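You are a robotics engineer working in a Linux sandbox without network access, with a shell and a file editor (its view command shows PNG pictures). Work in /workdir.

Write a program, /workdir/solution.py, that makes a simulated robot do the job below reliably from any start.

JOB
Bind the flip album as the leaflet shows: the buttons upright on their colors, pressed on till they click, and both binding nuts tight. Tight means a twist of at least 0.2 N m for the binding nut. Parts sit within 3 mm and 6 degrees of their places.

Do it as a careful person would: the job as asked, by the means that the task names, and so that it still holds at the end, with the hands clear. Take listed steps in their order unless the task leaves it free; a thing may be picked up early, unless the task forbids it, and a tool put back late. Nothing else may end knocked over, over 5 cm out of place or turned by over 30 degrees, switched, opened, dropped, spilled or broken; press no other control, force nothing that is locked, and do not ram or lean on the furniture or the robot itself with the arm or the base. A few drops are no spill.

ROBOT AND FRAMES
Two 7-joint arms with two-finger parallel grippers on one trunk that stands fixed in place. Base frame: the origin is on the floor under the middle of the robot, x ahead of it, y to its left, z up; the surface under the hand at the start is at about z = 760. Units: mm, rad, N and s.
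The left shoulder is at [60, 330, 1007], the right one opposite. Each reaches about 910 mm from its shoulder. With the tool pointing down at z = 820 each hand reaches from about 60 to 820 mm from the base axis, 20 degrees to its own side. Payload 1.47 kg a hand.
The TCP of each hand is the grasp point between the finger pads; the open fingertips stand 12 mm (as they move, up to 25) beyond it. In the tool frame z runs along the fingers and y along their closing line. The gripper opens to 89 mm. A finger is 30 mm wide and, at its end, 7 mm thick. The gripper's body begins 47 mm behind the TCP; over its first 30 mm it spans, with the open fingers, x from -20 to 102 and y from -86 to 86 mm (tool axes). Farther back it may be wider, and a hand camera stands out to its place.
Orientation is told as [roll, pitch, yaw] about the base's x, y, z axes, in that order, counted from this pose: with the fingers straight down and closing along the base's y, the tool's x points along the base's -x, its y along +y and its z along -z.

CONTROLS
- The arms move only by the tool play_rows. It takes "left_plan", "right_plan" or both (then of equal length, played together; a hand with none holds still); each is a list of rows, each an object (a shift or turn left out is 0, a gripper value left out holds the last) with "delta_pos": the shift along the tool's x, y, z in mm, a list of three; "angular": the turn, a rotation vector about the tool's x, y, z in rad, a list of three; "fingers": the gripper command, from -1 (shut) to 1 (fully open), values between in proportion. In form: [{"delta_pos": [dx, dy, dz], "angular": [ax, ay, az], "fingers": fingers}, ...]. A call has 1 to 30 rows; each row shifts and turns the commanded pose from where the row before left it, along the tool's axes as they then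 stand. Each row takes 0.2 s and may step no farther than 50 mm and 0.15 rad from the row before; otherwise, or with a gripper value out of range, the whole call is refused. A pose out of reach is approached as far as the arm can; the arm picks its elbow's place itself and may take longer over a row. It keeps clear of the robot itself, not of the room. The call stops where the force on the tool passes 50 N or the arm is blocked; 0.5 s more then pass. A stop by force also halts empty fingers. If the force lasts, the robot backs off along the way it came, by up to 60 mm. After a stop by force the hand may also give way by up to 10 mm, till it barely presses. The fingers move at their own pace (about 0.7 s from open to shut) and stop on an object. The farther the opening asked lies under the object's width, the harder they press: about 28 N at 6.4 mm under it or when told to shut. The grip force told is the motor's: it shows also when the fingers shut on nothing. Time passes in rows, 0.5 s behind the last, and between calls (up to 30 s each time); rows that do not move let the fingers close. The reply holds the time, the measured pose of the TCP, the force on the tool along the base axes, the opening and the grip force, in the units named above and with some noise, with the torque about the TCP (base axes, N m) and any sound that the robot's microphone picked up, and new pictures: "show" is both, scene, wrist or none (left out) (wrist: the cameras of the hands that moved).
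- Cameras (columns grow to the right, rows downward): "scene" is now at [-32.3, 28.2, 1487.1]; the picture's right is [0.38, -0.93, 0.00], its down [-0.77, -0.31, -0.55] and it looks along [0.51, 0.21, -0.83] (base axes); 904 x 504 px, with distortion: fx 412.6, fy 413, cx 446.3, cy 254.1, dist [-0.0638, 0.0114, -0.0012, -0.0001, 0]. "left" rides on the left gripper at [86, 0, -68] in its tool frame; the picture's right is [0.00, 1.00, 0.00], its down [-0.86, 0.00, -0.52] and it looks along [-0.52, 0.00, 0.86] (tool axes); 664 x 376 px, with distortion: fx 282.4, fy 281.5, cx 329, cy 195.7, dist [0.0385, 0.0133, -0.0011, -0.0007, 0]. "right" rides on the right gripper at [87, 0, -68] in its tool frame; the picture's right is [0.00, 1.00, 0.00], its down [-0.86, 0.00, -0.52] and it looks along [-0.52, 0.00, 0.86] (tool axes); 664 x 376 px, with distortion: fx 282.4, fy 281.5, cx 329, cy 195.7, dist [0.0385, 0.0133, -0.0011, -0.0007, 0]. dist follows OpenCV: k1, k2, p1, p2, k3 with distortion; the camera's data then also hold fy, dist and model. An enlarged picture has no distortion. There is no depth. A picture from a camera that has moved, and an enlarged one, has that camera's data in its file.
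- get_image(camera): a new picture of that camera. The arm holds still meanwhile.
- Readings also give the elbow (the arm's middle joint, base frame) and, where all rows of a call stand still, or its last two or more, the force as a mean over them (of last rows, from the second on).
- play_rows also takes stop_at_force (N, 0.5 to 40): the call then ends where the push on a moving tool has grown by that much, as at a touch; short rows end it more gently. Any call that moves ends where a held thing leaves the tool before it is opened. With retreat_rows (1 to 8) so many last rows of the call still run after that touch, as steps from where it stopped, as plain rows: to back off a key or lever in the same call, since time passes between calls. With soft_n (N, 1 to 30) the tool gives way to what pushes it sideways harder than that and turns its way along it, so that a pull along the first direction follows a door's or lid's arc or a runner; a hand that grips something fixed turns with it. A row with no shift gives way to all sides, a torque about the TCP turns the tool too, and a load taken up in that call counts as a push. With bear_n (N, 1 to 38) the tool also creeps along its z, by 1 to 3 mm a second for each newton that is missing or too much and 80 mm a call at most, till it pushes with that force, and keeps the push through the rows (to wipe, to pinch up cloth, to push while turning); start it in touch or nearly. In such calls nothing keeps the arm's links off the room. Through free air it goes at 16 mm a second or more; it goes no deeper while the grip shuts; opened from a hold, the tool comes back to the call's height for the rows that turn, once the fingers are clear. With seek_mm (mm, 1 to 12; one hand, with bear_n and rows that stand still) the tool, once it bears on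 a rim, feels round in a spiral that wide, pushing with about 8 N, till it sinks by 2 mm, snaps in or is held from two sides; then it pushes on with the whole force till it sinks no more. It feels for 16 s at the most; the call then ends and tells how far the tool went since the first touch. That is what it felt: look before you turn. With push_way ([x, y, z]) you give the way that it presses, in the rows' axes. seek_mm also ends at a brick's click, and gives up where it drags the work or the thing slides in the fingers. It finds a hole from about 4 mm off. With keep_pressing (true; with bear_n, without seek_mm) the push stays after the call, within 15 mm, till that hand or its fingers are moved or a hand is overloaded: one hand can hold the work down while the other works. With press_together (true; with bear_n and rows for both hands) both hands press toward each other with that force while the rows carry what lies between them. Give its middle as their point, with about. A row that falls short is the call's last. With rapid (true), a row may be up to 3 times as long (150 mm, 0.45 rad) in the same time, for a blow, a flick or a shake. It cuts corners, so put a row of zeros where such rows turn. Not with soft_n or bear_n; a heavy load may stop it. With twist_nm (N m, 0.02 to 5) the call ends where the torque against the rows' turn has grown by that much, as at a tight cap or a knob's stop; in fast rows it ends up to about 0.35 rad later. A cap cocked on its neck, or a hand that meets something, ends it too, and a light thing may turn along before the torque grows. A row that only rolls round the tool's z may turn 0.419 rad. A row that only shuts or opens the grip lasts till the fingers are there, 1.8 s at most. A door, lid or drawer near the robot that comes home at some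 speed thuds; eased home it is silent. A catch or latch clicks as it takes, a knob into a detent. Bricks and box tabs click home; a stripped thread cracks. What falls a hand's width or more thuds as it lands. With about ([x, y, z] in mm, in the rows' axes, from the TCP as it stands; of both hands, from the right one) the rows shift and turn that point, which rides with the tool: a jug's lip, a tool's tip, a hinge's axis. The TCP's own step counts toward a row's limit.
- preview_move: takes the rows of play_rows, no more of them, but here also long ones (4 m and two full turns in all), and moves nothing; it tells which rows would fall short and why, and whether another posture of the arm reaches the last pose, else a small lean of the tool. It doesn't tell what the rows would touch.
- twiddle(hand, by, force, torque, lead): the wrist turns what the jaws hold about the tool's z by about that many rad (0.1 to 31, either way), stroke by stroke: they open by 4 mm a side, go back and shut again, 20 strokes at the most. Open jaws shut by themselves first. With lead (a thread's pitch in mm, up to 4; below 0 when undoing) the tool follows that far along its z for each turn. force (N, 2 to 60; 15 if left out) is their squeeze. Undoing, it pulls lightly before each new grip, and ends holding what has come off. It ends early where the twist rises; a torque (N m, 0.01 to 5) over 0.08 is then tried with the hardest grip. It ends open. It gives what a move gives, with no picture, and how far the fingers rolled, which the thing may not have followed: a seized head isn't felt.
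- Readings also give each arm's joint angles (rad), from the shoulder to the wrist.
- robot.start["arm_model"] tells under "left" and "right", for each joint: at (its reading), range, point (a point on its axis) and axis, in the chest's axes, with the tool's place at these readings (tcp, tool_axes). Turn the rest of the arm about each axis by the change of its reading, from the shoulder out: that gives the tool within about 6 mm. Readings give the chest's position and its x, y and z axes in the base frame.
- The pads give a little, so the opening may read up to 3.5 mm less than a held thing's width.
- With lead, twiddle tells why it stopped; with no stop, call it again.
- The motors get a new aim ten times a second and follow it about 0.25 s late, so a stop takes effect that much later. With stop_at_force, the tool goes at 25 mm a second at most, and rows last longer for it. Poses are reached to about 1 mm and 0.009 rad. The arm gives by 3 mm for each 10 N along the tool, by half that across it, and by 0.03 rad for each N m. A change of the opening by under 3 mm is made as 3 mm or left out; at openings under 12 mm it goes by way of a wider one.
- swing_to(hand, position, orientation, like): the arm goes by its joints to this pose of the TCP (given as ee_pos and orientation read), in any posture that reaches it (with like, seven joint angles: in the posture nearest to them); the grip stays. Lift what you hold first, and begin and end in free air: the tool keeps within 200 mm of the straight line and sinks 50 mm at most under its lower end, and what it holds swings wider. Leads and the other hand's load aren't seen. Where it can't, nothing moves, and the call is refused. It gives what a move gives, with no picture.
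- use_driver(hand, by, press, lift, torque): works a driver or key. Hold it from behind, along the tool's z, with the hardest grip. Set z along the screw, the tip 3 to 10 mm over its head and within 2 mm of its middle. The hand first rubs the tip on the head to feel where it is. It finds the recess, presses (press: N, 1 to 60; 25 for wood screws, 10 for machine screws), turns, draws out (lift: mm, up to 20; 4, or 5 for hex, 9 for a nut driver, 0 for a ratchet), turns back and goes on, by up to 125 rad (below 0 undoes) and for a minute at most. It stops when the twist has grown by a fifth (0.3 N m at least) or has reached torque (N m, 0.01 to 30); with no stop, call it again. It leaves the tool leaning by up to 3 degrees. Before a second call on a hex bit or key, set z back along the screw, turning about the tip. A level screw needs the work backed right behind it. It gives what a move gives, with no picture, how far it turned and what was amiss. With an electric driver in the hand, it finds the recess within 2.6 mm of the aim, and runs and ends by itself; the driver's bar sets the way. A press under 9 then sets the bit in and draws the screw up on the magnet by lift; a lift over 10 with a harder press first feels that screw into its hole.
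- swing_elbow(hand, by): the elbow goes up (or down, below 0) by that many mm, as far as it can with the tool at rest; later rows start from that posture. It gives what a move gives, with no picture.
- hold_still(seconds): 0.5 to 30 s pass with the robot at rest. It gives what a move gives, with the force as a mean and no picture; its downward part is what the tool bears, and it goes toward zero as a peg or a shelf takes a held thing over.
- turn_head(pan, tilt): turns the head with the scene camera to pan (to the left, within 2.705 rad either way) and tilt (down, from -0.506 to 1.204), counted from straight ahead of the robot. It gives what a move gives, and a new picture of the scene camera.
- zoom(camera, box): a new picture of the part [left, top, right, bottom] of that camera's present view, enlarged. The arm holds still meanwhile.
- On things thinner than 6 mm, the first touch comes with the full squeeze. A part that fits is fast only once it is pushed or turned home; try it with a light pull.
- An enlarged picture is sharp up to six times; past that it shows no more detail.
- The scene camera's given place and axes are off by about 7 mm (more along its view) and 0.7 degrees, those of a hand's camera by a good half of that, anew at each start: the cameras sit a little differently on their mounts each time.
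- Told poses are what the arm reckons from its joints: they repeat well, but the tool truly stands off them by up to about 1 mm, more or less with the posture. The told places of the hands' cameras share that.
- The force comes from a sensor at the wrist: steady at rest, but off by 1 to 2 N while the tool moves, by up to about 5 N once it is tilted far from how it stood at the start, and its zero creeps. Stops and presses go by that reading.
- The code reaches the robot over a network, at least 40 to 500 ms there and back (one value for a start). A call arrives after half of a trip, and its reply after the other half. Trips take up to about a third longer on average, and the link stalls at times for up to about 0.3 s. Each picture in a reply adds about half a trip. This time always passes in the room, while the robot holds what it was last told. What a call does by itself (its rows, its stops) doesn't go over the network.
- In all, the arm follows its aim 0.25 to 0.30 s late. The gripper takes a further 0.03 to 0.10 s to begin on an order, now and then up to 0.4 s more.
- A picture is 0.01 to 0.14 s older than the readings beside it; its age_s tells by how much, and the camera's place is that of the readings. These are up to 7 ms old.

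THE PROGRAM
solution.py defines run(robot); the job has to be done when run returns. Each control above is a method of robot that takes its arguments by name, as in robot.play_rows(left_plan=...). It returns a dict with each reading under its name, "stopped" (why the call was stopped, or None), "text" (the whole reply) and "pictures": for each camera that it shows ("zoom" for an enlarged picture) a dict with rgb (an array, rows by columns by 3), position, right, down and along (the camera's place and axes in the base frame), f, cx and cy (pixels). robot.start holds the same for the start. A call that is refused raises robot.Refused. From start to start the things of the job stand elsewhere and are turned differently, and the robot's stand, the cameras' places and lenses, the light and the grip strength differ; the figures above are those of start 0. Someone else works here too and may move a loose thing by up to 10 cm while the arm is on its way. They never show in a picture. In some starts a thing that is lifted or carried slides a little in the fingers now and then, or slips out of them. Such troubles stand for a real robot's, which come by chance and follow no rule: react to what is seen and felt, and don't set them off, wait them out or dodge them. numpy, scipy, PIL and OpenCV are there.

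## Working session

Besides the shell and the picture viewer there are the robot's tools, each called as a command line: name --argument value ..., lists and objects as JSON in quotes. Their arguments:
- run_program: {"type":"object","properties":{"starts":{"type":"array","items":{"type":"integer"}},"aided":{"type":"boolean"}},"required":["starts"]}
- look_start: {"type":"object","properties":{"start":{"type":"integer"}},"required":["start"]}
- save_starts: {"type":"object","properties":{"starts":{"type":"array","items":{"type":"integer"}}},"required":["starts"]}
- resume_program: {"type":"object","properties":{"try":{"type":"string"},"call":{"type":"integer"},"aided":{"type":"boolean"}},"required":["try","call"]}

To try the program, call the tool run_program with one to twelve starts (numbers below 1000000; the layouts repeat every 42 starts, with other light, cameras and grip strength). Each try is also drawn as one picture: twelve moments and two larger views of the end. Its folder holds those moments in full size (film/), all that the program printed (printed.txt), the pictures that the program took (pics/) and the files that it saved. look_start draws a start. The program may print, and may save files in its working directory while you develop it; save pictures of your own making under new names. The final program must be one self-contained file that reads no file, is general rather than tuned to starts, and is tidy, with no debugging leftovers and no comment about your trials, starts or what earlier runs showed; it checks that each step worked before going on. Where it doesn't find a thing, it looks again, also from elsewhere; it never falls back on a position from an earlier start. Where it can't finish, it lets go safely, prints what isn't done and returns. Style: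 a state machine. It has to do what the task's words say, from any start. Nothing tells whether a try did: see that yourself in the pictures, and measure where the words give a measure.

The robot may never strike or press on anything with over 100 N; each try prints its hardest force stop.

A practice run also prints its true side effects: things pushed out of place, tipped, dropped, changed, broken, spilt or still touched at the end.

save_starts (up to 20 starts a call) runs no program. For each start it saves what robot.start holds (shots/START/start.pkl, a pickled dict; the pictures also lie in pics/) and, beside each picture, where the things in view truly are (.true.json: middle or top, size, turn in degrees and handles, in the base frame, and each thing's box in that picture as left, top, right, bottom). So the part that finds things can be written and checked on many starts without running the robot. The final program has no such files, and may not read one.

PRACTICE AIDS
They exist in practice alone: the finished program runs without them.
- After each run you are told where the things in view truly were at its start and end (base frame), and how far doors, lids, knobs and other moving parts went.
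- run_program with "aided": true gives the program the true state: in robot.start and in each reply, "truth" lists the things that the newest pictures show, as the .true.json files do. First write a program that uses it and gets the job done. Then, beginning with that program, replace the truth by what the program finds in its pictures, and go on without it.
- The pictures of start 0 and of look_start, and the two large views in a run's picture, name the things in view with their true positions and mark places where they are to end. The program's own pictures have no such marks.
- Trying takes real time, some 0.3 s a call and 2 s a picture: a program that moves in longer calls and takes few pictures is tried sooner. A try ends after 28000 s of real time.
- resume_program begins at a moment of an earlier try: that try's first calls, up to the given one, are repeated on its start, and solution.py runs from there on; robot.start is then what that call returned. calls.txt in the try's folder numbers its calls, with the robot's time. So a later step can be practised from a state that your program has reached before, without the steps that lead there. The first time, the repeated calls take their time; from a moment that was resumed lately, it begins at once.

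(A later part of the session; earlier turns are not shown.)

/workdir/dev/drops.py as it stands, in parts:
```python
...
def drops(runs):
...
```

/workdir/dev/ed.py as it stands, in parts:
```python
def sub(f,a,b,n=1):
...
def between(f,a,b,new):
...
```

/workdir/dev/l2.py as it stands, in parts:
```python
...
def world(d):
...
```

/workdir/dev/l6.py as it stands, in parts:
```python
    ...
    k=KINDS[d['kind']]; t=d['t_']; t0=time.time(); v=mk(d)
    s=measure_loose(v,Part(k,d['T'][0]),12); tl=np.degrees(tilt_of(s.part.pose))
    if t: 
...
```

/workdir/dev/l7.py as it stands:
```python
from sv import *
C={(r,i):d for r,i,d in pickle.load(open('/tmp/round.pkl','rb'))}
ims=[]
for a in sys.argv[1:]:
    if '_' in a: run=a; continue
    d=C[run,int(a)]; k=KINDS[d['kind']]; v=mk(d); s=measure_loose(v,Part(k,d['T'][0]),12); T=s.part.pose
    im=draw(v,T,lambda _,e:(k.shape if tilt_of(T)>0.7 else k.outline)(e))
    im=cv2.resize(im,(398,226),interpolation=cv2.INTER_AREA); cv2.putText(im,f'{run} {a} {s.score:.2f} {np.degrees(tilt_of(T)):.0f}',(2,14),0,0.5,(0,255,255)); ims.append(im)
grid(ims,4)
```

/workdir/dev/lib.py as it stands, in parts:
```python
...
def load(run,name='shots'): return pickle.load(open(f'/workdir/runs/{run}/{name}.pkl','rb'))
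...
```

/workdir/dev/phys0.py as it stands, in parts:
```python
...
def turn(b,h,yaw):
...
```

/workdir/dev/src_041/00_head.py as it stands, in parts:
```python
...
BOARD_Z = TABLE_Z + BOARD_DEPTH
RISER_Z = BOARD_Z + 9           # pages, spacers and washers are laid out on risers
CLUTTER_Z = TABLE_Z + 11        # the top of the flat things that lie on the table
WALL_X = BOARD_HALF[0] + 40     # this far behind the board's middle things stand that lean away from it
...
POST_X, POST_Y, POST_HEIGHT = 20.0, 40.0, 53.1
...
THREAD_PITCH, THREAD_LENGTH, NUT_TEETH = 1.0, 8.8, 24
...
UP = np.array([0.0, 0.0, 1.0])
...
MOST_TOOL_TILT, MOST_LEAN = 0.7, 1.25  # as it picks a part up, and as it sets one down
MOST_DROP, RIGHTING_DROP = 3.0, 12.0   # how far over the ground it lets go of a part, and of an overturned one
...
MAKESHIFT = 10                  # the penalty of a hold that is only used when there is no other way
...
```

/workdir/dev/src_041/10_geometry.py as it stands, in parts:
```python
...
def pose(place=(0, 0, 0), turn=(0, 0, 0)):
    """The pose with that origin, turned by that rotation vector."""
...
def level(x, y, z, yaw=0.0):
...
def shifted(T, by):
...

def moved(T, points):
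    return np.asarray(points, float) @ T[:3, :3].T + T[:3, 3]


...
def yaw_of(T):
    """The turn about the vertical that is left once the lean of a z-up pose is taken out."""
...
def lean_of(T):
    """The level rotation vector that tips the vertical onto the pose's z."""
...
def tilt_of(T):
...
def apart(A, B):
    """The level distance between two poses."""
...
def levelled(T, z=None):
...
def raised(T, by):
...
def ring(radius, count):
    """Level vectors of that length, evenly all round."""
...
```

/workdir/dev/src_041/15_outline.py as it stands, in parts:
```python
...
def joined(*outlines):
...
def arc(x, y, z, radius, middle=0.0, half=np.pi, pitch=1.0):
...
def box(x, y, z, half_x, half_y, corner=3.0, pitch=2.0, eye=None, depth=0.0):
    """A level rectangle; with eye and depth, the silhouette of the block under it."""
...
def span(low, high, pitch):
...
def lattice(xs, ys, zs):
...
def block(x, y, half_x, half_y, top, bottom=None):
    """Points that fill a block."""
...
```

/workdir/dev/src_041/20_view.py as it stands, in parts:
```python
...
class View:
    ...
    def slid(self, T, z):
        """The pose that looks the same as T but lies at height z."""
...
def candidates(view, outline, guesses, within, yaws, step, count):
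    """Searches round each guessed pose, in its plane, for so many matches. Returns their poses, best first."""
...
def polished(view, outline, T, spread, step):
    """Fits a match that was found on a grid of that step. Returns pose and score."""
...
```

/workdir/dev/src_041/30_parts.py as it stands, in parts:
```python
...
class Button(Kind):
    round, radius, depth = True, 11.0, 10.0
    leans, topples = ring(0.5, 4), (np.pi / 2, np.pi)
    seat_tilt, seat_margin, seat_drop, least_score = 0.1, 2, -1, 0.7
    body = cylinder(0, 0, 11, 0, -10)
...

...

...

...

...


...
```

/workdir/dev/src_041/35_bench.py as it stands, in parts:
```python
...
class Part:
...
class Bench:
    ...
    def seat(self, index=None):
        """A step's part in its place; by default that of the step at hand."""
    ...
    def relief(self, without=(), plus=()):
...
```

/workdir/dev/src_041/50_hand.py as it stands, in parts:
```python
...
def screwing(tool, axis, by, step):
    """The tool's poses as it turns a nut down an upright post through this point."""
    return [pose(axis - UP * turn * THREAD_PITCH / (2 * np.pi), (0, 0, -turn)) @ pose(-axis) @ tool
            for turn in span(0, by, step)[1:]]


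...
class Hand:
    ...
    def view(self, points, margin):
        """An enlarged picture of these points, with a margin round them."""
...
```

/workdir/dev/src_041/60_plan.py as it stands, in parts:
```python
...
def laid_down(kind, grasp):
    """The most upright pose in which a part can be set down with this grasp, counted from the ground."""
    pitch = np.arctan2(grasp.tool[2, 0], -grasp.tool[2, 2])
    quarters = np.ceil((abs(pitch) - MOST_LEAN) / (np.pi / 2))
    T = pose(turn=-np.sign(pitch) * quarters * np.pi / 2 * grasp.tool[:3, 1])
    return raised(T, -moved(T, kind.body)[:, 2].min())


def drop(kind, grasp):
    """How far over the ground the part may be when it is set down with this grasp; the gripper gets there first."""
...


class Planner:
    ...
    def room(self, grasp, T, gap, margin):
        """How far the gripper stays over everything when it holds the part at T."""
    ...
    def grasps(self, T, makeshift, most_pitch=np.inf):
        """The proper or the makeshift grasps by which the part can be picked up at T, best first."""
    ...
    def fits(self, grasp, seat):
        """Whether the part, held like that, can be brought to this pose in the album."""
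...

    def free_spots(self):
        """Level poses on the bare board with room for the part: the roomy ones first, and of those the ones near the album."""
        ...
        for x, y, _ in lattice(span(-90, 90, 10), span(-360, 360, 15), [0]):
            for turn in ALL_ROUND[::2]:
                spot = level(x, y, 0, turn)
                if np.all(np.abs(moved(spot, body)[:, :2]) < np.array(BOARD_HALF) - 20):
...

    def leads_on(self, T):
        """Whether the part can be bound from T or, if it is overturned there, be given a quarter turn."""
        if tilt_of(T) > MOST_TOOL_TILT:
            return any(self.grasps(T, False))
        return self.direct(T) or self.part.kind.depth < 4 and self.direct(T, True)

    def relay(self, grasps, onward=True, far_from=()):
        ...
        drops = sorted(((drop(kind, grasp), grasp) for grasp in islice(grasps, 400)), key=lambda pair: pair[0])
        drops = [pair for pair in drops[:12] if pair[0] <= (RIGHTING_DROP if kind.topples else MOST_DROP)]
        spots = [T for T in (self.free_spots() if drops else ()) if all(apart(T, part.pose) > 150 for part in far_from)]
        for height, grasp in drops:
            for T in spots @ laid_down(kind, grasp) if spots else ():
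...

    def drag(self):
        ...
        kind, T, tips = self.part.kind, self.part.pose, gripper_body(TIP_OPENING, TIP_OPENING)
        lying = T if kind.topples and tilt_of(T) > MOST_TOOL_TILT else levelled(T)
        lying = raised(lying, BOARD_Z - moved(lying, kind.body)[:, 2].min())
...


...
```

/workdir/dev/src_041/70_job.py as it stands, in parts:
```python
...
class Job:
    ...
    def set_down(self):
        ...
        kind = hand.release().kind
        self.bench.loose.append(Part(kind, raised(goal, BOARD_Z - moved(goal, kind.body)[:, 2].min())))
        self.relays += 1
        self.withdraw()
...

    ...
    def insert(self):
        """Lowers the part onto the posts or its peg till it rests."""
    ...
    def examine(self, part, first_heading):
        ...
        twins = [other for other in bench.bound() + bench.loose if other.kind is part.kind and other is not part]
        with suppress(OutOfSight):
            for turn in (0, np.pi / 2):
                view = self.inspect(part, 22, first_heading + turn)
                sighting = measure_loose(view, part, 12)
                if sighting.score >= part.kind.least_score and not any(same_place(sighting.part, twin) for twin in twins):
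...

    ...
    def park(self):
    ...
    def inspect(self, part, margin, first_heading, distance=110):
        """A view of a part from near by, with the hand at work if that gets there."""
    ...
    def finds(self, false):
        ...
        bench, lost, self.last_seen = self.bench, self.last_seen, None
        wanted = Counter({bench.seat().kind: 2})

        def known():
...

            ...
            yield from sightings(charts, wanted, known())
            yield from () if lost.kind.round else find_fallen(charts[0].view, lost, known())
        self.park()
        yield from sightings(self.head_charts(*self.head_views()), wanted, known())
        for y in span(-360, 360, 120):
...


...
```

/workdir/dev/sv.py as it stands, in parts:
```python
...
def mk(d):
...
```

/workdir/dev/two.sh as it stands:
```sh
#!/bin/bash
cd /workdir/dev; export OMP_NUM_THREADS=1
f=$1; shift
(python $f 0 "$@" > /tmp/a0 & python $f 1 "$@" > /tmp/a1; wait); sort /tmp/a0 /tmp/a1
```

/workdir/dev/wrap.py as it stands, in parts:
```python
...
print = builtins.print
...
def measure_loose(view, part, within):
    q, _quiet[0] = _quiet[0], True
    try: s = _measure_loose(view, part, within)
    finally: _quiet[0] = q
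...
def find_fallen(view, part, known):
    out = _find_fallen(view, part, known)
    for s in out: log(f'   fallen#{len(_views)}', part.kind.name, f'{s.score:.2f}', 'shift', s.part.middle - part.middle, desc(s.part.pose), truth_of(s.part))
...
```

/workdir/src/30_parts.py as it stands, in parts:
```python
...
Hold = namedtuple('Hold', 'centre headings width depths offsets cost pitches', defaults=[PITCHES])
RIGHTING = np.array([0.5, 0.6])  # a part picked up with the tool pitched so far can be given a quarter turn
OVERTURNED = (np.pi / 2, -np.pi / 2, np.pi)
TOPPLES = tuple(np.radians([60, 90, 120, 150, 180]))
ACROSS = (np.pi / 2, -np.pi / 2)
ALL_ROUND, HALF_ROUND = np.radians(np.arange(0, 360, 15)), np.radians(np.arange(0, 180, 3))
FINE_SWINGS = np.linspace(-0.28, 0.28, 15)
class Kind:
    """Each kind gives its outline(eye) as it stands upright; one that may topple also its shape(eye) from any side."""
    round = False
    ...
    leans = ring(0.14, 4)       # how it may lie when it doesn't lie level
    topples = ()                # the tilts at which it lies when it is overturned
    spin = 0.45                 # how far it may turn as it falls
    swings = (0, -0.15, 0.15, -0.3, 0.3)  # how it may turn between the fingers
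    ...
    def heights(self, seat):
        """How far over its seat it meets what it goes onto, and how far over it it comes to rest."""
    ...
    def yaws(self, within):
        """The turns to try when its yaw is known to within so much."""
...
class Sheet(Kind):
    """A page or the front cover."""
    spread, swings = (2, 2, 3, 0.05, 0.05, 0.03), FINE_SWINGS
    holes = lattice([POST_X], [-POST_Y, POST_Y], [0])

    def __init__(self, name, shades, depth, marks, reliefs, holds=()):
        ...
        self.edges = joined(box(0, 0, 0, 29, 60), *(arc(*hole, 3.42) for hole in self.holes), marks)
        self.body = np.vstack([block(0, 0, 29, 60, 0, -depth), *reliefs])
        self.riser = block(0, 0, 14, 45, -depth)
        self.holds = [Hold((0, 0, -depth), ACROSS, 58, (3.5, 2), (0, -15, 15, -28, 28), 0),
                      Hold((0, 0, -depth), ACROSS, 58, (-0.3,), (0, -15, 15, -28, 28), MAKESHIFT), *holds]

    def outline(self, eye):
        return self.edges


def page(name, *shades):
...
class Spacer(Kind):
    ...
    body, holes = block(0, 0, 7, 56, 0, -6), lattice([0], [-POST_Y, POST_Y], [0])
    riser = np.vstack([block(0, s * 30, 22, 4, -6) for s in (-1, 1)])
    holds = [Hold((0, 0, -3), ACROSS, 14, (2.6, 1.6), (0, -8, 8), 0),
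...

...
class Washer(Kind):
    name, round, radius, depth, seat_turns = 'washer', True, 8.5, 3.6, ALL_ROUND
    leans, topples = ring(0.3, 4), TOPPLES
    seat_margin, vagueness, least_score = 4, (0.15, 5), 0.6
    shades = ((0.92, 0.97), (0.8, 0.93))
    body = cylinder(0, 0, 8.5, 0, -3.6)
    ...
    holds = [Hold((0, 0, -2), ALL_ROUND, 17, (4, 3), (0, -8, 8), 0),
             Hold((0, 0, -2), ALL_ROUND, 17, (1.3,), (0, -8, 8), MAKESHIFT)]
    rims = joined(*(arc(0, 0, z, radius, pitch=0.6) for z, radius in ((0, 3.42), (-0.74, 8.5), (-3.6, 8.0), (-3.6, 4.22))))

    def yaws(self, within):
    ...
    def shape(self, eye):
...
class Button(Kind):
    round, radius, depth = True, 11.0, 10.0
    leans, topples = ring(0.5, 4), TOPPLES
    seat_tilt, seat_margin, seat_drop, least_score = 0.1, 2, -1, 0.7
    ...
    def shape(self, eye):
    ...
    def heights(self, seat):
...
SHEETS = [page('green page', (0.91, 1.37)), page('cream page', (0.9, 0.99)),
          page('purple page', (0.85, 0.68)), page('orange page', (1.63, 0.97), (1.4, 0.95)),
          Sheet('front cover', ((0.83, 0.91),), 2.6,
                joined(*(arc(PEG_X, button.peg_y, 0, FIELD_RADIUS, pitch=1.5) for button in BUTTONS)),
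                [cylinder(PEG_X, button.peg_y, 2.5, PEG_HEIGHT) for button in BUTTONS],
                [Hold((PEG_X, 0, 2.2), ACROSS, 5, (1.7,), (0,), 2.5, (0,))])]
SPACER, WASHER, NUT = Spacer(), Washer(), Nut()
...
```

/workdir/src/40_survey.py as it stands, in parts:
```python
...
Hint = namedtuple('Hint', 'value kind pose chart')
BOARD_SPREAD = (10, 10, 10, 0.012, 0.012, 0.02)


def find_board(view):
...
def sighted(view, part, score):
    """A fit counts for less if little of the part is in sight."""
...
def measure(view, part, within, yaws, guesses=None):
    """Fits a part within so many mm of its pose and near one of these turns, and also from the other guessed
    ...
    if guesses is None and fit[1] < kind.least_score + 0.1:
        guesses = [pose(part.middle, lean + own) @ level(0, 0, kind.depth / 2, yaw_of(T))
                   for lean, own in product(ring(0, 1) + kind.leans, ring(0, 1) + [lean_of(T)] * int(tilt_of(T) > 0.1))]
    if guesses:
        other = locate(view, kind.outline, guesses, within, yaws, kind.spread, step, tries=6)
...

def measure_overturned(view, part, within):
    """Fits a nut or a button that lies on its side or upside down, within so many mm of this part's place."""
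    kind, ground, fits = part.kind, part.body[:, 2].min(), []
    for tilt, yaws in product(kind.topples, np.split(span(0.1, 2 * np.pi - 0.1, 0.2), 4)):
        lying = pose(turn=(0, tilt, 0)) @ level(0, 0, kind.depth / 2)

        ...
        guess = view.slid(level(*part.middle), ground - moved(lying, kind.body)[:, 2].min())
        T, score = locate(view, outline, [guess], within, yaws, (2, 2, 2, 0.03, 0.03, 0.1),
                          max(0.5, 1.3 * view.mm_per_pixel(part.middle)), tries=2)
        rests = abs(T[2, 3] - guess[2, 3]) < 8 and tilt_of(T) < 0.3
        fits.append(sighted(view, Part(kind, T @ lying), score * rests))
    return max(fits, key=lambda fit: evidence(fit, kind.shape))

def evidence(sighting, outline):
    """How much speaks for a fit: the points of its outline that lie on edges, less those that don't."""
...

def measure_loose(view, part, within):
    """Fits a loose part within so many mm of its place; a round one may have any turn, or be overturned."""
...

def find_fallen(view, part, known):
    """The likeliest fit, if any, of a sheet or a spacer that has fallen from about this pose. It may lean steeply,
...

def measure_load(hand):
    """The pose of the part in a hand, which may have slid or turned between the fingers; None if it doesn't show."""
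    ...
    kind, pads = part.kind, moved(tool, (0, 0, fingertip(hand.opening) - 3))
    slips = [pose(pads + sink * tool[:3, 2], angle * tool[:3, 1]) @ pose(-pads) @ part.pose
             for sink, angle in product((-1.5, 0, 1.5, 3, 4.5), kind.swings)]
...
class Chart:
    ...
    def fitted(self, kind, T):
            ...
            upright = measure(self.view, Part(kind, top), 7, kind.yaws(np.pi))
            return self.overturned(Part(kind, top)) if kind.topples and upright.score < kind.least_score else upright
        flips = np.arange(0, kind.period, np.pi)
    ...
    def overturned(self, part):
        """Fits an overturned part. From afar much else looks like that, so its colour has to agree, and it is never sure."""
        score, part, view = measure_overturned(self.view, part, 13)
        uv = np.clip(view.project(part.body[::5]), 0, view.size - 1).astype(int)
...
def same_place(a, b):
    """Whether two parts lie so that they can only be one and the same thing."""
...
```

```bash
cd /workdir; export OMP_NUM_THREADS=1; PYTHONPATH=dev python - <<'E'
from ed import *
S='40_survey.py'
sub(S,"(2, 2, 2, 0.03, 0.03, 0.1)","(2, 2, 6, 0.06, 0.06, 0.1)")
sub(S,"""        rests = abs(T[2, 3] - guess[2, 3]) < 8 and tilt_of(T) < 0.3
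        fits.append(sighted(view, Part(kind, T @ lying), score * rests))
""","""        rests = abs(T[2, 3] - guess[2, 3]) < 16 and tilt_of(T) < 0.3
        eye = moved(np.linalg.inv(T @ lying), view.camera[:3, 3])
        edge_on = kind is WASHER and abs(eye[2]) < 0.35 * np.linalg.norm(eye)  # any two lines look like that
        fits.append(sighted(view, Part(kind, T @ lying), score * (rests and not edge_on)))
""")
sub(S,"Fits a nut or a button that","Fits a round part that")
E
dev/two.sh l6.py washer > /tmp/w.txt; cut -d' ' -f1,2 /tmp/w.txt | sort | uniq -c; grep -v '^none\|^ok 0 ' /tmp/w.txt;  dev/two.sh l6.py button > /tmp/b.txt; cut -d' ' -f1 /tmp/b.txt | sort | uniq -c; grep -v '^none\|^ok [0-4]\?[0-9] ' /tmp/b.txt
```

```text
      2 FALSE None
      1 MISS 180
      8 MISS 90
      2 WRONG 180
     61 none None
     42 ok 0
     19 ok 180
FALSE None 040_start51 106 washer 0.90 tilt 179 err 0.0 0.9s
FALSE None 041_start58 114 washer 0.90 tilt 180 err 0.0 0.9s
MISS 180 040_start50 125 washer 0.58 tilt 151 err 6.0 0.9s
MISS 90 041_start58 135 washer 0.59 tilt 89 err 8.0 0.9s
MISS 90 041_start58 136 washer 0.32 tilt 22 err 17.5 0.9s
MISS 90 041_start58 155 washer 0.36 tilt 20 err 1.6 0.9s
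MISS 90 041_start58 156 washer 0.34 tilt 40 err 1.6 0.9s
MISS 90 041_start58 177 washer 0.32 tilt 26 err 2.2 1.0s
MISS 90 041_start58 178 washer 0.43 tilt 47 err 4.3 0.9s
MISS 90 041_start58 199 washer 0.33 tilt 28 err 2.8 1.0s
MISS 90 041_start58 200 washer 0.43 tilt 47 err 5.3 1.0s
WRONG 180 040_start50 111 washer 0.76 tilt 5 err 2.2 0.9s
WRONG 180 040_start50 119 washer 0.69 tilt 150 err 3.1 0.9s
ok 180 040_start50 112 washer 0.77 tilt 178 err 1.0 0.9s
ok 180 040_start50 113 washer 0.79 tilt 178 err 1.2 0.9s
ok 180 040_start50 115 washer 0.92 tilt 179 err 0.9 0.9s
ok 180 040_start50 116 washer 0.92 tilt 179 err 1.0 0.8s
ok 180 040_start50 117 washer 0.91 tilt 179 err 0.9 0.8s
ok 180 040_start50 118 washer 0.90 tilt 179 err 1.0 0.9s
ok 180 040_start50 120 washer 0.86 tilt 179 err 1.8 0.9s
ok 180 040_start50 121 washer 0.93 tilt 179 err 1.1 0.9s
ok 180 040_start50 122 washer 0.93 tilt 180 err 1.2 0.9s
ok 180 040_start50 123 washer 0.87 tilt 179 err 1.1 1.0s
ok 180 040_start50 126 washer 0.92 tilt 180 err 0.9 0.9s
ok 180 040_start50 127 washer 0.93 tilt 179 err 1.5 0.9s
ok 180 040_start51 107 washer 0.89 tilt 179 err 0.8 0.9s
ok 180 040_start51 108 washer 0.91 tilt 179 err 0.7 1.0s
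ok 180 040_start51 110 washer 0.88 tilt 179 err 0.8 0.9s
ok 180 040_start51 111 washer 0.87 tilt 179 err 0.7 0.9s
ok 180 040_start51 142 washer 0.67 tilt 171 err 3.9 0.9s
ok 180 040_start51 144 washer 0.75 tilt 177 err 1.5 0.9s
ok 180 041_start58 117 washer 0.80 tilt 179 err 1.6 0.8s
      5 FALSE
      3 LOW
      1 WRONG
     31 none
    160 ok
FALSE None 035_start15 64 pumpkin button 0.71 tilt 162 err 0.0 1.7s
FALSE None 035_start15 67 pumpkin button 0.72 tilt 161 err 0.0 1.7s
FALSE None 035_start15 70 pumpkin button 0.72 tilt 162 err 0.0 1.6s
FALSE None 035_start15 71 pumpkin button 0.71 tilt 158 err 0.0 1.7s
FALSE None 041_start56 104 bat button 0.73 tilt 179 err 0.0 1.6s
LOW 90 035_start15 17 pumpkin button 0.69 tilt 91 err 3.0 1.7s
LOW 90 035_start15 90 bat button 0.58 tilt 90 err 3.0 1.6s
LOW 90 040_start53 110 cat button 0.66 tilt 91 err 1.3 1.8s
WRONG 180 041_start56 87 ghost button 0.89 tilt 160 err 9.4 1.8s
ok 148 041_start57 104 cat button 0.90 tilt 149 err 0.7 1.6s
ok 148 041_start57 105 cat button 0.92 tilt 148 err 0.3 1.6s
ok 148 041_start57 134 cat button 0.86 tilt 148 err 0.2 1.7s
ok 148 041_start57 135 cat button 0.90 tilt 147 err 0.7 1.7s
ok 148 041_start57 146 cat button 0.94 tilt 148 err 0.5 1.7s
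ok 148 041_start57 147 cat button 0.83 tilt 148 err 0.9 1.7s
ok 148 041_start57 178 cat button 0.87 tilt 148 err 0.4 1.7s
ok 148 041_start57 179 cat button 0.89 tilt 147 err 0.8 1.7s
ok 180 035_start15 80 pumpkin button 0.95 tilt 179 err 1.1 1.6s
ok 180 035_start15 92 bat button 0.92 tilt 179 err 1.1 1.6s
ok 180 040_start53 120 bat button 0.84 tilt 180 err 1.0 1.7s
ok 180 041_start56 102 bat button 0.98 tilt 179 err 0.7 1.7s
ok 180 041_start56 86 ghost button 0.81 tilt 179 err 1.1 1.7s
ok 90 035_start15 18 pumpkin button 0.83 tilt 91 err 2.4 1.7s
ok 90 035_start15 19 pumpkin button 0.76 tilt 91 err 2.1 1.7s
ok 90 035_start15 20 pumpkin button 0.91 tilt 90 err 2.5 1.8s
ok 90 035_start15 79 pumpkin button 0.73 tilt 91 err 1.9 1.7s
ok 90 035_start15 81 pumpkin button 0.81 tilt 89 err 2.2 1.7s
ok 90 035_start15 89 bat button 0.80 tilt 90 err 1.7 1.6s
ok 90 035_start15 91 bat button 0.75 tilt 90 err 1.1 1.6s
ok 90 035_start15 93 bat button 0.82 tilt 89 err 1.5 1.7s
ok 90 035_start5 10 pumpkin button 0.84 tilt 91 err 2.2 1.7s
ok 90 040_start53 111 cat button 0.80 tilt 89 err 2.8 1.7s
ok 90 040_start53 112 cat button 0.72 tilt 89 err 1.5 1.7s
ok 90 040_start53 121 bat button 0.82 tilt 89 err 1.8 1.7s
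ok 90 041_start56 105 bat button 0.77 tilt 90 err 1.8 1.7s
ok 90 041_start56 88 ghost button 0.80 tilt 89 err 2.4 1.8s
ok 95 040_start53 109 cat button 0.84 tilt 84 err 1.1 1.7s
```

```bash
cd /workdir; export OMP_NUM_THREADS=1; PYTHONPATH=dev python - <<'E'
from ed import *
S='40_survey.py'; P='30_parts.py'
between(S,"        rests = abs(T[2, 3] - guess","    return max(fits, key=lambda fit: evidence","""        rests = abs(T[2, 3] - guess[2, 3]) < 18 and tilt_of(T) < 0.3
        fits.append(sighted(view, Part(kind, T @ lying), score * rests * (1 - 0.15 * propped)))
""")
sub(S,"""    for tilt, yaws in product(kind.topples, np.split(span(0.1, 2 * np.pi - 0.1, 0.2), 4)):
        lying = pose(turn=(0, tilt, 0))""","""    for tilt, propped, yaws in product(kind.topples, (0, 0.52), np.split(span(0.1, 2 * np.pi - 0.1, 0.2), 4)):
        lying = pose(turn=(0, tilt - propped, 0))""")
sub(S,'''lies on its side or upside down, within so many mm of this part's place."""''','''lies on its side or upside down, within so many mm of this part's place.
    Less likely, it is propped up by something."""''')
sub(P,"TOPPLES = tuple(np.radians([60, 90, 120, 150, 180]))\n","")
sub(P,"ring(0.3, 4), TOPPLES","ring(0.3, 4), (np.pi,)")
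sub(P,"ring(0.5, 4), TOPPLES","ring(0.5, 4), (np.pi / 2, np.pi)")
E
dev/two.sh l6.py washer > /tmp/w.txt; cut -d' ' -f1,2 /tmp/w.txt | sort | uniq -c; grep -v '^none\|^ok ' /tmp/w.txt;  dev/two.sh l6.py button > /tmp/b.txt; cut -d' ' -f1 /tmp/b.txt | sort | uniq -c; grep -v '^none\|^ok ' /tmp/b.txt; cd dev; python l7.py 035_start15 64 67 17 90 041_start56 104 87 040_start50 111 119
```

```text
      2 FALSE None
      8 MISS 90
      1 WRONG 180
     61 none None
     42 ok 0
     21 ok 180
FALSE None 040_start51 106 washer 0.90 tilt 179 err 0.0 0.4s
FALSE None 041_start58 114 washer 0.90 tilt 180 err 0.0 0.4s
MISS 90 041_start58 135 washer 0.38 tilt 23 err 7.5 0.4s
MISS 90 041_start58 136 washer 0.32 tilt 22 err 17.5 0.4s
MISS 90 041_start58 155 washer 0.36 tilt 20 err 1.6 0.4s
MISS 90 041_start58 156 washer 0.34 tilt 40 err 1.6 0.4s
MISS 90 041_start58 177 washer 0.32 tilt 26 err 2.2 0.4s
MISS 90 041_start58 178 washer 0.43 tilt 47 err 4.3 0.4s
MISS 90 041_start58 199 washer 0.33 tilt 28 err 2.8 0.4s
MISS 90 041_start58 200 washer 0.43 tilt 47 err 5.3 0.4s
WRONG 180 040_start50 111 washer 0.76 tilt 5 err 2.2 0.4s
      1 FALSE
      3 LOW
     35 none
    161 ok
FALSE None 041_start56 104 bat button 0.73 tilt 179 err 0.0 1.4s
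LOW 90 035_start15 17 pumpkin button 0.69 tilt 91 err 3.0 1.5s
LOW 90 035_start15 90 bat button 0.58 tilt 90 err 3.0 1.6s
LOW 90 040_start53 110 cat button 0.66 tilt 91 err 1.3 1.4s
```

View /workdir/pics/m.png

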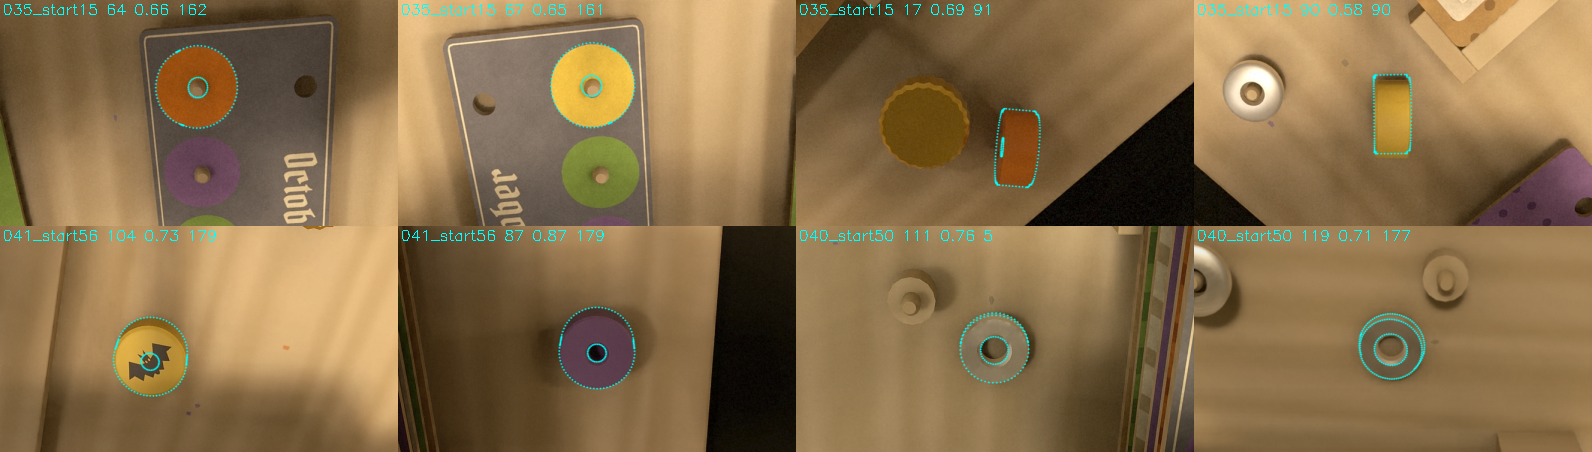

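```bash
cd /workdir; export OMP_NUM_THREADS=1; cat dev/p0.py; cat dev/t2.py | head -40; cat dev/exp_flip.py
```

```text
from lib import *
class R:
    start=pickle.load(open('/workdir/shots/0/start.pkl','rb'))
KINDS={k.name:k for k in [BACK_COVER,*SHEETS,*BUTTONS,SPACER,WASHER,NUT]}
import os
def setup(s):
    job=Job(R)
    if not os.path.exists(f'/tmp/bench{s}.pkl'):
        vs,B,tr=pickle.load(open(f'/tmp/head{s}.pkl','rb'))
        job.bench=b=Bench(B); L=[]
        for g in sightings(job.head_charts(vs,B),b.wanted(),b.bound()):
            _,part,view=g
            if len(part.kind.riser):
                b.risers.append(Part(part.kind, view.slid(levelled(part.pose), RISER_Z + part.kind.depth))); b.loose.append(b.risers[-1])
            else: b.loose.append(settled(g,b.relief(),15))
        pickle.dump((B,[(p.kind.name,p.pose) for p in b.loose]),open(f'/tmp/bench{s}.pkl','wb'))
    B,L=pickle.load(open(f'/tmp/bench{s}.pkl','rb'))
    job.bench=b=Bench(B)
    for n,T in L:
        b.loose.append(Part(KINDS[n],T))
        if len(KINDS[n].riser): b.risers.append(b.loose[-1])
    return job
def advance(job,step):
    b=job.bench
    while b.done<step:
        k=b.seat().kind; b.loose.remove(next(p for p in b.loose if p.kind is k)); b.done+=1
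if __name__=='__main__':
    for s in (0,1,2,3,5,6,7,9,11,12,13,17):
        job=setup(s); b=job.bench
        print(s,np.round(b.board[:2,3]),' | '.join(f'{p.kind.name[:3]} {np.round(moved(np.linalg.inv(b.board),p.pose[:3,3])).astype(int)} t{np.degrees(tilt_of(p.pose)):.0f}' for p in b.loose if not len(p.kind.riser)).replace('  ',' '))
from p0 import *
job=setup(3); b=job.bench
print(b.album[:3,3])
b.move(level(425.6,230.9,0)@np.linalg.inv(levelled(b.album,0)))
advance(job,4); b.loose.remove(next(p for p in b.loose if p.kind is SPACER))
part=Part(SPACER,level(469.6,212.3,772,-0.005)); b.loose.append(part); part.seen_by=list(job.hands)
for p in b.loose: print(p.kind.name,moved(np.linalg.inv(b.board),p.pose[:3,3]).round())
pl=Planner(b,job.hands,[],part)
print(pl.drag())
for d in (60,80,100,120,140):
    for s in (1,-1):
        g=shifted(part.pose,(0,s*d,0)); print(s*d,pl.relief.room(moved(g,SPACER.body[::5])),pl.relief.room(part.body[::5]+span(4,d,4)[:,None,None]*np.array([0,s,0])).min(),any(pl.grasps(g,False)),any(pl.grasps(g,True)))
t0=time.time(); p=next(filter(None,job.plans([part]))); print(p.part.kind.name,p.way,moved(np.linalg.inv(b.board),p.goal[:3,3]),time.time()-t0)

# ---- experiment: overturn parts, then right them
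_reg, _laid, _choose = Job.register, laid_down, Job.choose
def flip(job, part, pitch, angle):
    global laid_down
    kind = part.kind; holds = kind.holds
    centre, width = holds[0].centre, holds[0].width
    log('FLIP', kind.name, pitch, angle)
    def laid(kind, grasp):
        T = pose(turn=angle * grasp.tool[:3, 1]); return raised(T, -moved(T, kind.body)[:, 2].min())
    try:
        job.part, job.plan = part, None
        job.look()
        for rep in range(2):
            kind.holds = [Hold(centre, ALL_ROUND, width, (3, 1.5, 0.5), (0, -4, 4, -8), 0, (pitch,))]; grips.cache_clear(); laid_down = laid
            planner = Planner(job.bench, job.hands, [], part)
            planner.leads_on = lambda T: moved(np.linalg.inv(job.bench.board), T[:3, 3])[0] < 10 and abs(moved(np.linalg.inv(job.bench.board), T[:3, 3])[1]) > 0
            job.plan = planner.relay(planner.grasps(part.pose, False)) or planner.relay(planner.grasps(part.pose, False), False)
            if job.plan is None: log('no plan'); return None
            if job.plan.grasp.hand in part.seen_by: break
            job.look()
        p = job.plan; log('   plan', p.grasp.hand.name, 'tool', desc(p.part.pose @ p.grasp.tool @ DOWN), 'goal', desc(p.goal @ p.grasp.tool @ DOWN))
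        job.pick(); job.carry(); job.set_down(); job.relays = 0; job.bench.clutter = []
        return job.bench.loose[-1]
    except Setback as e:
        log('!! flip setback', e); job.withdraw()
        if job.hand.load: job.hand.release()
    finally:
        kind.holds = holds; grips.cache_clear(); laid_down = _laid
_todo = []
def _register(self):
    nxt = _reg(self); b = self.bench
    near = lambda k: sorted((p for p in b.loose if p.kind is k), key=lambda p: abs(moved(np.linalg.inv(b.board), p.middle)[0]))
    nuts = near(NUT); out = []
    for part, script in ((nuts[0], ((-0.5, np.pi / 2), (-0.5 - np.pi / 2, np.pi))), (nuts[-1], ((-0.4, 0.9),)),
                         (near(BUTTONS[0])[0], ((-0.37, np.pi / 2), (-0.5 - np.pi / 2, np.pi))), (near(BUTTONS[3])[0], ((-0.37, np.pi / 2),))):
        kind = part.kind
        for pitch, angle in script:
            if part is not None and (tilt_of(part.pose) < 2): part = flip(self, part, pitch, angle)
    for p in [p for p in b.loose if p.kind in (NUT, BUTTONS[0], BUTTONS[3])]:
        log('FORGET', p.kind.name, p.middle, np.degrees(tilt_of(p.pose)).round(), np.linalg.inv(b.board)[:2] @ [*p.middle, 1]); b.loose.remove(p)
    self.park()
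    for y in (-240, -120, 0, 120, 240):
        sightings([self.hand_chart(0, y, np.pi / 2)], Counter({NUT: 2, BUTTONS[0]: 1, BUTTONS[3]: 1}), b.loose)
    _todo.extend([BUTTONS[0], BUTTONS[3], NUT, NUT])
    next_one(self)
    return nxt
_done = []
def next_one(self):
    self.begin_step()
    if not _todo: self.bench.done = len(STEPS); return
    kind = _todo.pop(0); self.bench.done = [s.kind for s in STEPS].index(kind) + (kind is NUT and not _todo)
def choose_(self):
    nxt = _choose(self)
    if self.bench.done < len(STEPS) and self.plan and self.plan.way=='bind' and self.part.seen_by:
        log('RIGHTED', self.part.kind.name, desc(self.part.pose))
        self.part.kind = type(self.part.kind).__new__(type(self.part.kind)); self.part.kind.__dict__.update(self.bench.seat().kind.__dict__)
        next_one(self); return self.choose
    return nxt
Job.register, Job.choose = _register, choose_
Job.give_up = lambda self: (next_one(self), self.choose)[1]
```

```bash
cd /workdir; export OMP_NUM_THREADS=1; PYTHONPATH=dev python - <<'E'
from ed import *
S='40_survey.py'; P='30_parts.py'; L='60_plan.py'; J='70_job.py'
# --- parts
sub(P,"""    topples = ()                # the tilts at which it lies when it is overturned
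""","""    topples = ()                # the tilts at which a round one lies when it is overturned
    rights_itself = 0.0         # the greatest tilt from which it falls upright when it is let go
""")
sub(P,'''"""Each kind gives its outline(eye) as it stands upright; one that may topple also its shape(eye) from any side."""''',
      '''"""Each kind gives its outline(eye); a round one that for standing upright, and its shape(eye) from any side."""''')
sub(P,"RIGHTING = np.array([0.5, 0.6])  # a part picked up with the tool pitched so far can be given a quarter turn\n",
      "RIGHTING = np.array([0.5, 0.6])  # a part picked up with the tool pitched so far can be given a quarter turn,\n"
      "FLIPPING = np.pi - np.array([0.6, 0.68])  # and with it pitched so far a thin one can be tipped over from upside down\n")
sub(P,"""    spread, swings = (2, 2, 3, 0.05, 0.05, 0.03), FINE_SWINGS
    holes = lattice([POST_X]""","""    spread, swings, rights_itself = (2, 2, 3, 0.05, 0.05, 0.03), FINE_SWINGS, 1.35
    holes = lattice([POST_X]""")
sub(P,"""        self.body = np.vstack([block(0, 0, 29, 60, 0, -depth)""","""        self.underside = joined(box(0, 0, -depth, 29, 60), *(arc(x, y, -depth, 4.0) for x, y, _ in self.holes))
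        self.body = np.vstack([block(0, 0, 29, 60, 0, -depth)""")
sub(P,"""(0, -15, 15, -28, 28), MAKESHIFT), *holds]

    def outline(self, eye):
        return self.edges
""","""(0, -15, 15, -28, 28), MAKESHIFT),
                      Hold((0, 0, 0), ACROSS, 58, (3.5, 2), (-12, 12, -28, 28), 0, FLIPPING), *holds]

    def outline(self, eye):
        return self.edges if eye[2] > 0 else self.underside
""")
sub(P,"    seat_margin, vagueness, least_score = 4, (0.15, 5), 0.6\n","    seat_margin, vagueness, least_score, rights_itself = 4, (0.15, 5), 0.6, 1.35\n")
sub(P,"""(1.3,), (0, -8, 8), MAKESHIFT)]
    rims""","""(1.3,), (0, -8, 8), MAKESHIFT),
             Hold((0, 0, -2), ALL_ROUND, 17, (4, 3), (0, -8, 8), 0, FLIPPING),
             Hold((0, 0, -2), ALL_ROUND, 17, (1.7,), (0, -8, 8), MAKESHIFT, (np.pi,))]
    rims""")
# --- survey
between(S,"        guesses = [pose(part.middle, lean + own)","    if guesses:","""        flat = level(*part.middle + UP * kind.depth / 2, yaw_of(T))
        guesses = [turned(U, part.middle, lean)
                   for lean, U in product(ring(0, 1) + kind.leans, [flat, T] if tilt_of(T) > 0.1 else [flat])]
""")
sub('10_geometry.py',"def moved(T, points):",'''def turned(T, pivot, turn):
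    return pose(pivot, turn) @ shifted(T, -pivot)


def moved(T, points):''')
between(S,"def measure_loose(","def measure_load",'''def measure_loose(view, part):
    """Fits a loose part near its place; a round one may have any turn, or be overturned."""
    kind = part.kind
    if not kind.round:
        return measure(view, part, NEAR, kind.yaws(0.12))
    if tilt_of(part.pose) > MOST_TOOL_TILT:
        part = Part(kind, raised(view.slid(level(*part.middle), part.body[:, 2].min() + kind.depth / 2), kind.depth / 2))
    upright, overturned = measure(view, part, NEAR, kind.yaws(np.pi)), measure_overturned(view, part)
    return overturned if evidence(overturned, kind.shape) > evidence(upright, kind.outline) else upright


def find_fallen(chart, part, known, roll):
    """The likeliest fit, if any, of a sheet or a spacer that has fallen from about this pose and rolled over so far.
    It may lean steeply, or lie high up on the album."""
    kind, view, below = part.kind, chart.view, levelled(part.pose, BOARD_Z + 20)

    def possible(T):
        body = moved(T, kind.body[::23])
        return (-10 < np.percentile(body[:, 2] - chart.relief.heights(body), 2) < 15
                and not any(same_place(Part(kind, T), other) for other in known))

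    planes = [pose(view.slid(below, BOARD_Z + z)[:3, 3], lean) @ level(0, 0, 0, yaw_of(below)) @ pose(turn=(0, roll, 0))
              for slope, count in ((0, 1), (0.2, 6), (0.4, 12), (0.6, 18), (0.8, 12)) for lean in ring(slope, count)
              for z in np.arange(4 - 80 * slope, 66 + 50 * slope, 15)]
    fits = []
    for T in islice(filter(possible, candidates(view, kind.outline, planes, 80, span(-kind.spin, kind.spin, 0.07), 2.5, 2)), 16):
        T, _ = polished(view, kind.outline, T, (6, 6, 12, 0.15, 0.15, 0.06), 2.5)
        T, score = polished(view, kind.outline, T, kind.spread, 0.8)
        fits.append(sighted(view, Part(kind, T), score * possible(T)))
    return sorted((fit for fit in fits if fit.score >= kind.least_score - 0.08), key=lambda fit: -fit.score)[:1]


''')
sub(S,"def measure_overturned(view, part, within):","def measure_overturned(view, part):")
sub(S,'''upside down, within so many mm of this part's place.
    Less likely, it is propped up by something."""''','''upside down near its place. Less likely, it is propped up."""''')
sub(S,"[guess], within, yaws, (2, 2, 6","[guess], NEAR, yaws, (2, 2, 6")
sub(S,"measure_overturned(self.view, part, 13)","measure_overturned(self.view, part)")
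sub(S,"if kind.topples and upright.score < kind.least_score","if upright.score < kind.least_score")
sub(S,"BOARD_SPREAD = (10, 10, 10, 0.012, 0.012, 0.02)\n","BOARD_SPREAD = (10, 10, 10, 0.012, 0.012, 0.02)\nNEAR = 14.0  # how far round its supposed place a loose part is fitted\n")
sub(S,"pose(pads + sink * tool[:3, 2], angle * tool[:3, 1]) @ pose(-pads) @ part.pose","shifted(turned(part.pose, pads, angle * tool[:3, 1]), sink * tool[:3, 2])")
sub('50_hand.py',"pose(axis - UP * turn * THREAD_PITCH / (2 * np.pi), (0, 0, -turn)) @ pose(-axis) @ tool\n            for turn","raised(turned(tool, axis, -turn * UP), -turn * THREAD_PITCH / (2 * np.pi)) for turn")
# --- plan
sub(L,"""    quarters = np.ceil((abs(pitch) - MOST_LEAN) / (np.pi / 2))
    T = pose(turn=-np.sign(pitch) * quarters * np.pi / 2 * grasp.tool[:3, 1])
""","""    tilt = max(0.0, abs(pitch) - MOST_LEAN)
    if tilt > kind.rights_itself:
        tilt = np.ceil(tilt / (np.pi / 2)) * np.pi / 2
    T = pose(turn=-np.sign(pitch) * tilt * grasp.tool[:3, 1])
""")
between(L,"    def free_spots(self):","            for turn in ALL_ROUND[::2]:",'''    def free_spots(self, perched):
        """Level poses with room for the part, on the bare board or perched on the spacers' rails: the roomy ones
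        first, and of those the ones near the album."""
        kind, board = self.part.kind, self.bench.board
        body, spots = kind.body[::23] + kind.depth * UP, []
        places = lattice(span(-90, 90, 10), span(-360, 360, 15), [0])
        if perched:
            places = [moved(np.linalg.inv(board) @ riser.pose, (0, side * RAIL_Y, -SPACER.depth))
                      for riser in self.bench.risers if riser.kind is SPACER for side in (-1, 1)]
        for x, y, z in places:
''')
sub(L,"spot = level(x, y, 0, turn)","spot = level(x, y, z, turn)")
sub(P,"block(0, s * 30, 22, 4, -6)","block(0, s * RAIL_Y, 22, 4, -6)")
sub('00_head.py',"CLUTTER_Z =","RAIL_Y = 30.0                   # those of the spacers are two rails, this far to either side\nCLUTTER_Z =")
sub(L,"""        drops = [pair for pair in drops[:12] if pair[0] <= (RIGHTING_DROP if kind.topples else MOST_DROP)]
        spots = [T for T in (self.free_spots() if drops else ()) if all(apart(T, part.pose) > 150 for part in far_from)]
""","""        drops = [pair for pair in drops[:12] if pair[0] <= (RIGHTING_DROP if kind.round else MOST_DROP)]
        if not drops:
            return None
        perched = onward and kind is WASHER and tilt_of(laid_down(kind, drops[0][1])) > 3  # for the fingers to get under it
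        spots = [T for T in self.free_spots(perched) if all(apart(T, part.pose) > 150 for part in far_from)]
""")
sub(L,'''        """Whether the part can be bound from T or, if it is overturned there, be given a quarter turn."""
        if tilt_of(T) > MOST_TOOL_TILT:
            return any(self.grasps(T, False))
''','''        """Whether the part can be bound from T or, if it is overturned there, be turned on."""
        T = at_rest(self.part.kind, T)
        if tilt_of(T) > MOST_TOOL_TILT:
            return any(self.grasps(T, False))
''')
sub(L,"def drop(kind, grasp):",'''def at_rest(kind, T):
    """The pose of a part that is let go at T."""
    body = moved(T, kind.body)
    return turned(T, body[body[:, 2].argmin()], -lean_of(T)) if tilt_of(T) < kind.rights_itself else T


def drop(kind, grasp):''')
sub(L,"lying = T if kind.topples and tilt_of(T) > MOST_TOOL_TILT else levelled(T)","lying = T if tilt_of(T) > (MOST_TOOL_TILT if kind.round else np.pi / 2) else levelled(T)")
# --- job
sub(J,"""        self.bench.loose.append(Part(kind, raised(goal, BOARD_Z - moved(goal, kind.body)[:, 2].min())))
""","""        height = self.bench.relief().room(moved(goal, kind.body))
        self.bench.loose.append(Part(kind, at_rest(kind, raised(goal, -height))))
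""")
sub(J,"measure_loose(view, part, 12)","measure_loose(view, part)")
sub(J,"""            for turn in (0, np.pi / 2):
                view = self.inspect(part, 22, first_heading + turn)
""","""            for turn in headings:
                view = self.inspect(part, 22, turn)
""")
sub(J,"""        with suppress(OutOfSight):
""","""        headings, (x, y, z) = [first_heading, first_heading + np.pi / 2], part.pose[:3, 2]
        if not part.kind.round and abs(z) < 0.95:
            headings.insert(0, np.arctan2(-y * z, -x * z))  # the camera faces a part that leans
        with suppress(OutOfSight):
""")
sub(J,"""            yield from () if lost.kind.round else find_fallen(charts[0].view, lost, known())
        self.park()
""","""            if not lost.kind.round:
                yield from find_fallen(charts[0], lost, known(), 0)
                near.append(charts[0])
        for chart in near if bench.seat().kind in SHEETS else ():
            yield from find_fallen(chart, lost, known(), np.pi)
        self.park()
""")
sub(J,"wanted = Counter({bench.seat().kind: 2})\n","wanted, near = Counter({bench.seat().kind: 2}), []\n")
E
sed -i 's/def measure_loose(view, part, within):/def measure_loose(view, part):/; s/_measure_loose(view, part, within)/_measure_loose(view, part)/; s/def find_fallen(view, part, known):/def find_fallen(chart, part, known, roll):\n    view = chart.view/; s/_find_fallen(view, part, known)/_find_fallen(chart, part, known, roll)/' dev/wrap.py
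sed -i "s/,12); tl=/); tl=/" dev/l6.py; sed -i "s/\[0\]),12); T=/[0])); T=/" dev/l7.py
cat > dev/l3.py <<'E'
from l2 import *
C=pickle.load(open('/tmp/fallen.pkl','rb'))
C=[c for c in C if c[2]['kind']!='spacer' or (c[0],c[1])==('041_start45',60)]
for run,i,d in C[int(sys.argv[1])::2]:
  for roll in (0,np.pi):
    b,k,known,lost=world(d); t0=time.time()
    if roll and k is SPACER: continue
    class ch: view=mk(d); relief=b.relief()
    o=find_fallen(ch,Part(k,d['T'][0]),known,roll)
    e=min((np.linalg.norm(o[0].part.middle+(o[0].part.pose[:3,2]*2.6 if k is not SPACER else 0)-t['centre']) for t in lost),default=-1) if o else -1
    print(run,i,int(roll),k.name,[(t['centre'],t['yaw'],t['tilt']) for t in lost],'|',f'{o[0].score:.2f} err {e:.1f} tilt {np.degrees(tilt_of(o[0].part.pose)):.0f}' if o else None,f'{time.time()-t0:.0f}s',flush=True)
E
dev/two.sh l3.py
```

```text
040_start45 12 0 green page [([380.0, 264.0, 782.0], -90.0, 25)] | 0.80 err 2.8 tilt 23 15s
040_start45 12 3 green page [([380.0, 264.0, 782.0], -90.0, 25)] | 0.71 err 47.6 tilt 172 15s
040_start46 68 0 front cover [([462.0, 319.0, 801.0], -92.0, 30)] | 0.85 err 1.8 tilt 30 15s
040_start46 68 3 front cover [([462.0, 319.0, 801.0], -92.0, 30)] | None 15s
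040_start47 31 0 cream page [([583.0, 128.0, 787.0], -89.0, 38)] | 0.69 err 3.0 tilt 37 15s
040_start47 31 3 cream page [([583.0, 128.0, 787.0], -89.0, 38)] | 0.62 err 66.4 tilt 142 15s
040_start50 24 0 cream page [([463.0, 350.0, 786.0], -91.0, 7)] | 0.65 err 110.2 tilt 9 15s
040_start50 24 3 cream page [([463.0, 350.0, 786.0], -91.0, 7)] | 0.68 err 110.5 tilt 169 15s
040_start50 75 0 front cover [([477.0, 224.0, 832.0], -89.0, 20)] | 0.90 err 2.3 tilt 22 16s
040_start50 75 3 front cover [([477.0, 224.0, 832.0], -89.0, 20)] | 0.79 err 13.0 tilt 162 16s
040_start51 18 0 green page [([366.0, 277.0, 782.0], -83.0, 22)] | 0.85 err 4.3 tilt 20 16s
040_start51 18 3 green page [([366.0, 277.0, 782.0], -83.0, 22)] | 0.69 err 102.7 tilt 135 16s
040_start51 22 0 green page [([366.0, 277.0, 782.0], -83.0, 22)] | 0.77 err 1.9 tilt 22 16s
040_start51 22 3 green page [([366.0, 277.0, 782.0], -83.0, 22)] | 0.76 err 5.4 tilt 159 15s
040_start7 47 0 purple page [([525.0, -10.0, 793.0], -91.0, 22)] | 0.74 err 2.0 tilt 19 16s
040_start7 47 3 purple page [([525.0, -10.0, 793.0], -91.0, 22)] | 0.65 err 7.1 tilt 154 15s
040_start7 77 0 front cover [([584.0, 91.0, 799.0], -89.0, 24)] | 0.86 err 2.5 tilt 22 15s
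040_start7 77 3 front cover [([584.0, 91.0, 799.0], -89.0, 24)] | 0.65 err 95.2 tilt 158 15s
041_start45 36 0 purple page [([376.0, 187.0, 787.0], -92.0, 39)] | 0.76 err 3.7 tilt 37 16s
041_start45 36 3 purple page [([376.0, 187.0, 787.0], -92.0, 39)] | 0.69 err 7.8 tilt 142 16s
041_start45 60 0 spacer [([433.0, 130.0, 795.0], -92.0, 28)] | 0.85 err 13.0 tilt 26 35s
041_start54 40 0 cream page [([534.0, 236.0, 787.0], -93.0, 37)] | 0.77 err 1.3 tilt 37 16s
041_start54 40 3 cream page [([534.0, 236.0, 787.0], -93.0, 37)] | 0.66 err 58.0 tilt 142 16s
041_start54 45 0 cream page [([534.0, 236.0, 787.0], -93.0, 37)] | 0.80 err 1.1 tilt 37 16s
041_start54 45 3 cream page [([534.0, 236.0, 787.0], -93.0, 37)] | 0.83 err 10.0 tilt 142 16s
041_start58 58 0 orange page [([461.0, 174.0, 786.0], -79.0, 34)] | 0.82 err 2.3 tilt 33 17s
041_start58 58 3 orange page [([461.0, 174.0, 786.0], -79.0, 34)] | 0.65 err 101.0 tilt 147 16s
041_start58 63 0 orange page [([461.0, 174.0, 786.0], -79.0, 34)] | 0.79 err 1.7 tilt 34 16s
041_start58 63 3 orange page [([461.0, 174.0, 786.0], -79.0, 34)] | 0.80 err 5.7 tilt 145 15s
041_start60 66 0 orange page [([463.0, 205.0, 789.0], -80.0, 44)] | 0.63 err 91.6 tilt 12 16s
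041_start60 66 3 orange page [([463.0, 205.0, 789.0], -80.0, 44)] | 0.69 err 87.7 tilt 168 16s
041_start60 71 0 orange page [([463.0, 205.0, 789.0], -80.0, 44)] | 0.72 err 3.0 tilt 43 15s
041_start60 71 3 orange page [([463.0, 205.0, 789.0], -80.0, 44)] | 0.75 err 106.2 tilt 165 15s
041_start61 26 0 green page [([476.0, 228.0, 790.0], -90.0, 3)] | 0.85 err 2.2 tilt 1 16s
041_start61 26 3 green page [([476.0, 228.0, 790.0], -90.0, 3)] | 0.70 err 63.2 tilt 150 16s
041_start61 31 0 green page [([476.0, 228.0, 790.0], -90.0, 3)] | 0.89 err 2.1 tilt 1 16s
041_start61 31 3 green page [([476.0, 228.0, 790.0], -90.0, 3)] | 0.72 err 3.4 tilt 165 15s
041_start61 82 0 front cover [([459.0, 220.0, 777.0], -97.0, 156)] | None 16s
041_start61 82 3 front cover [([459.0, 220.0, 777.0], -97.0, 156)] | 0.70 err 89.5 tilt 137 15s
041_start61 85 0 front cover [([459.0, 220.0, 777.0], -97.0, 156)] | None 16s
041_start61 85 3 front cover [([459.0, 220.0, 777.0], -97.0, 156)] | 0.61 err 92.3 tilt 154 15s
```

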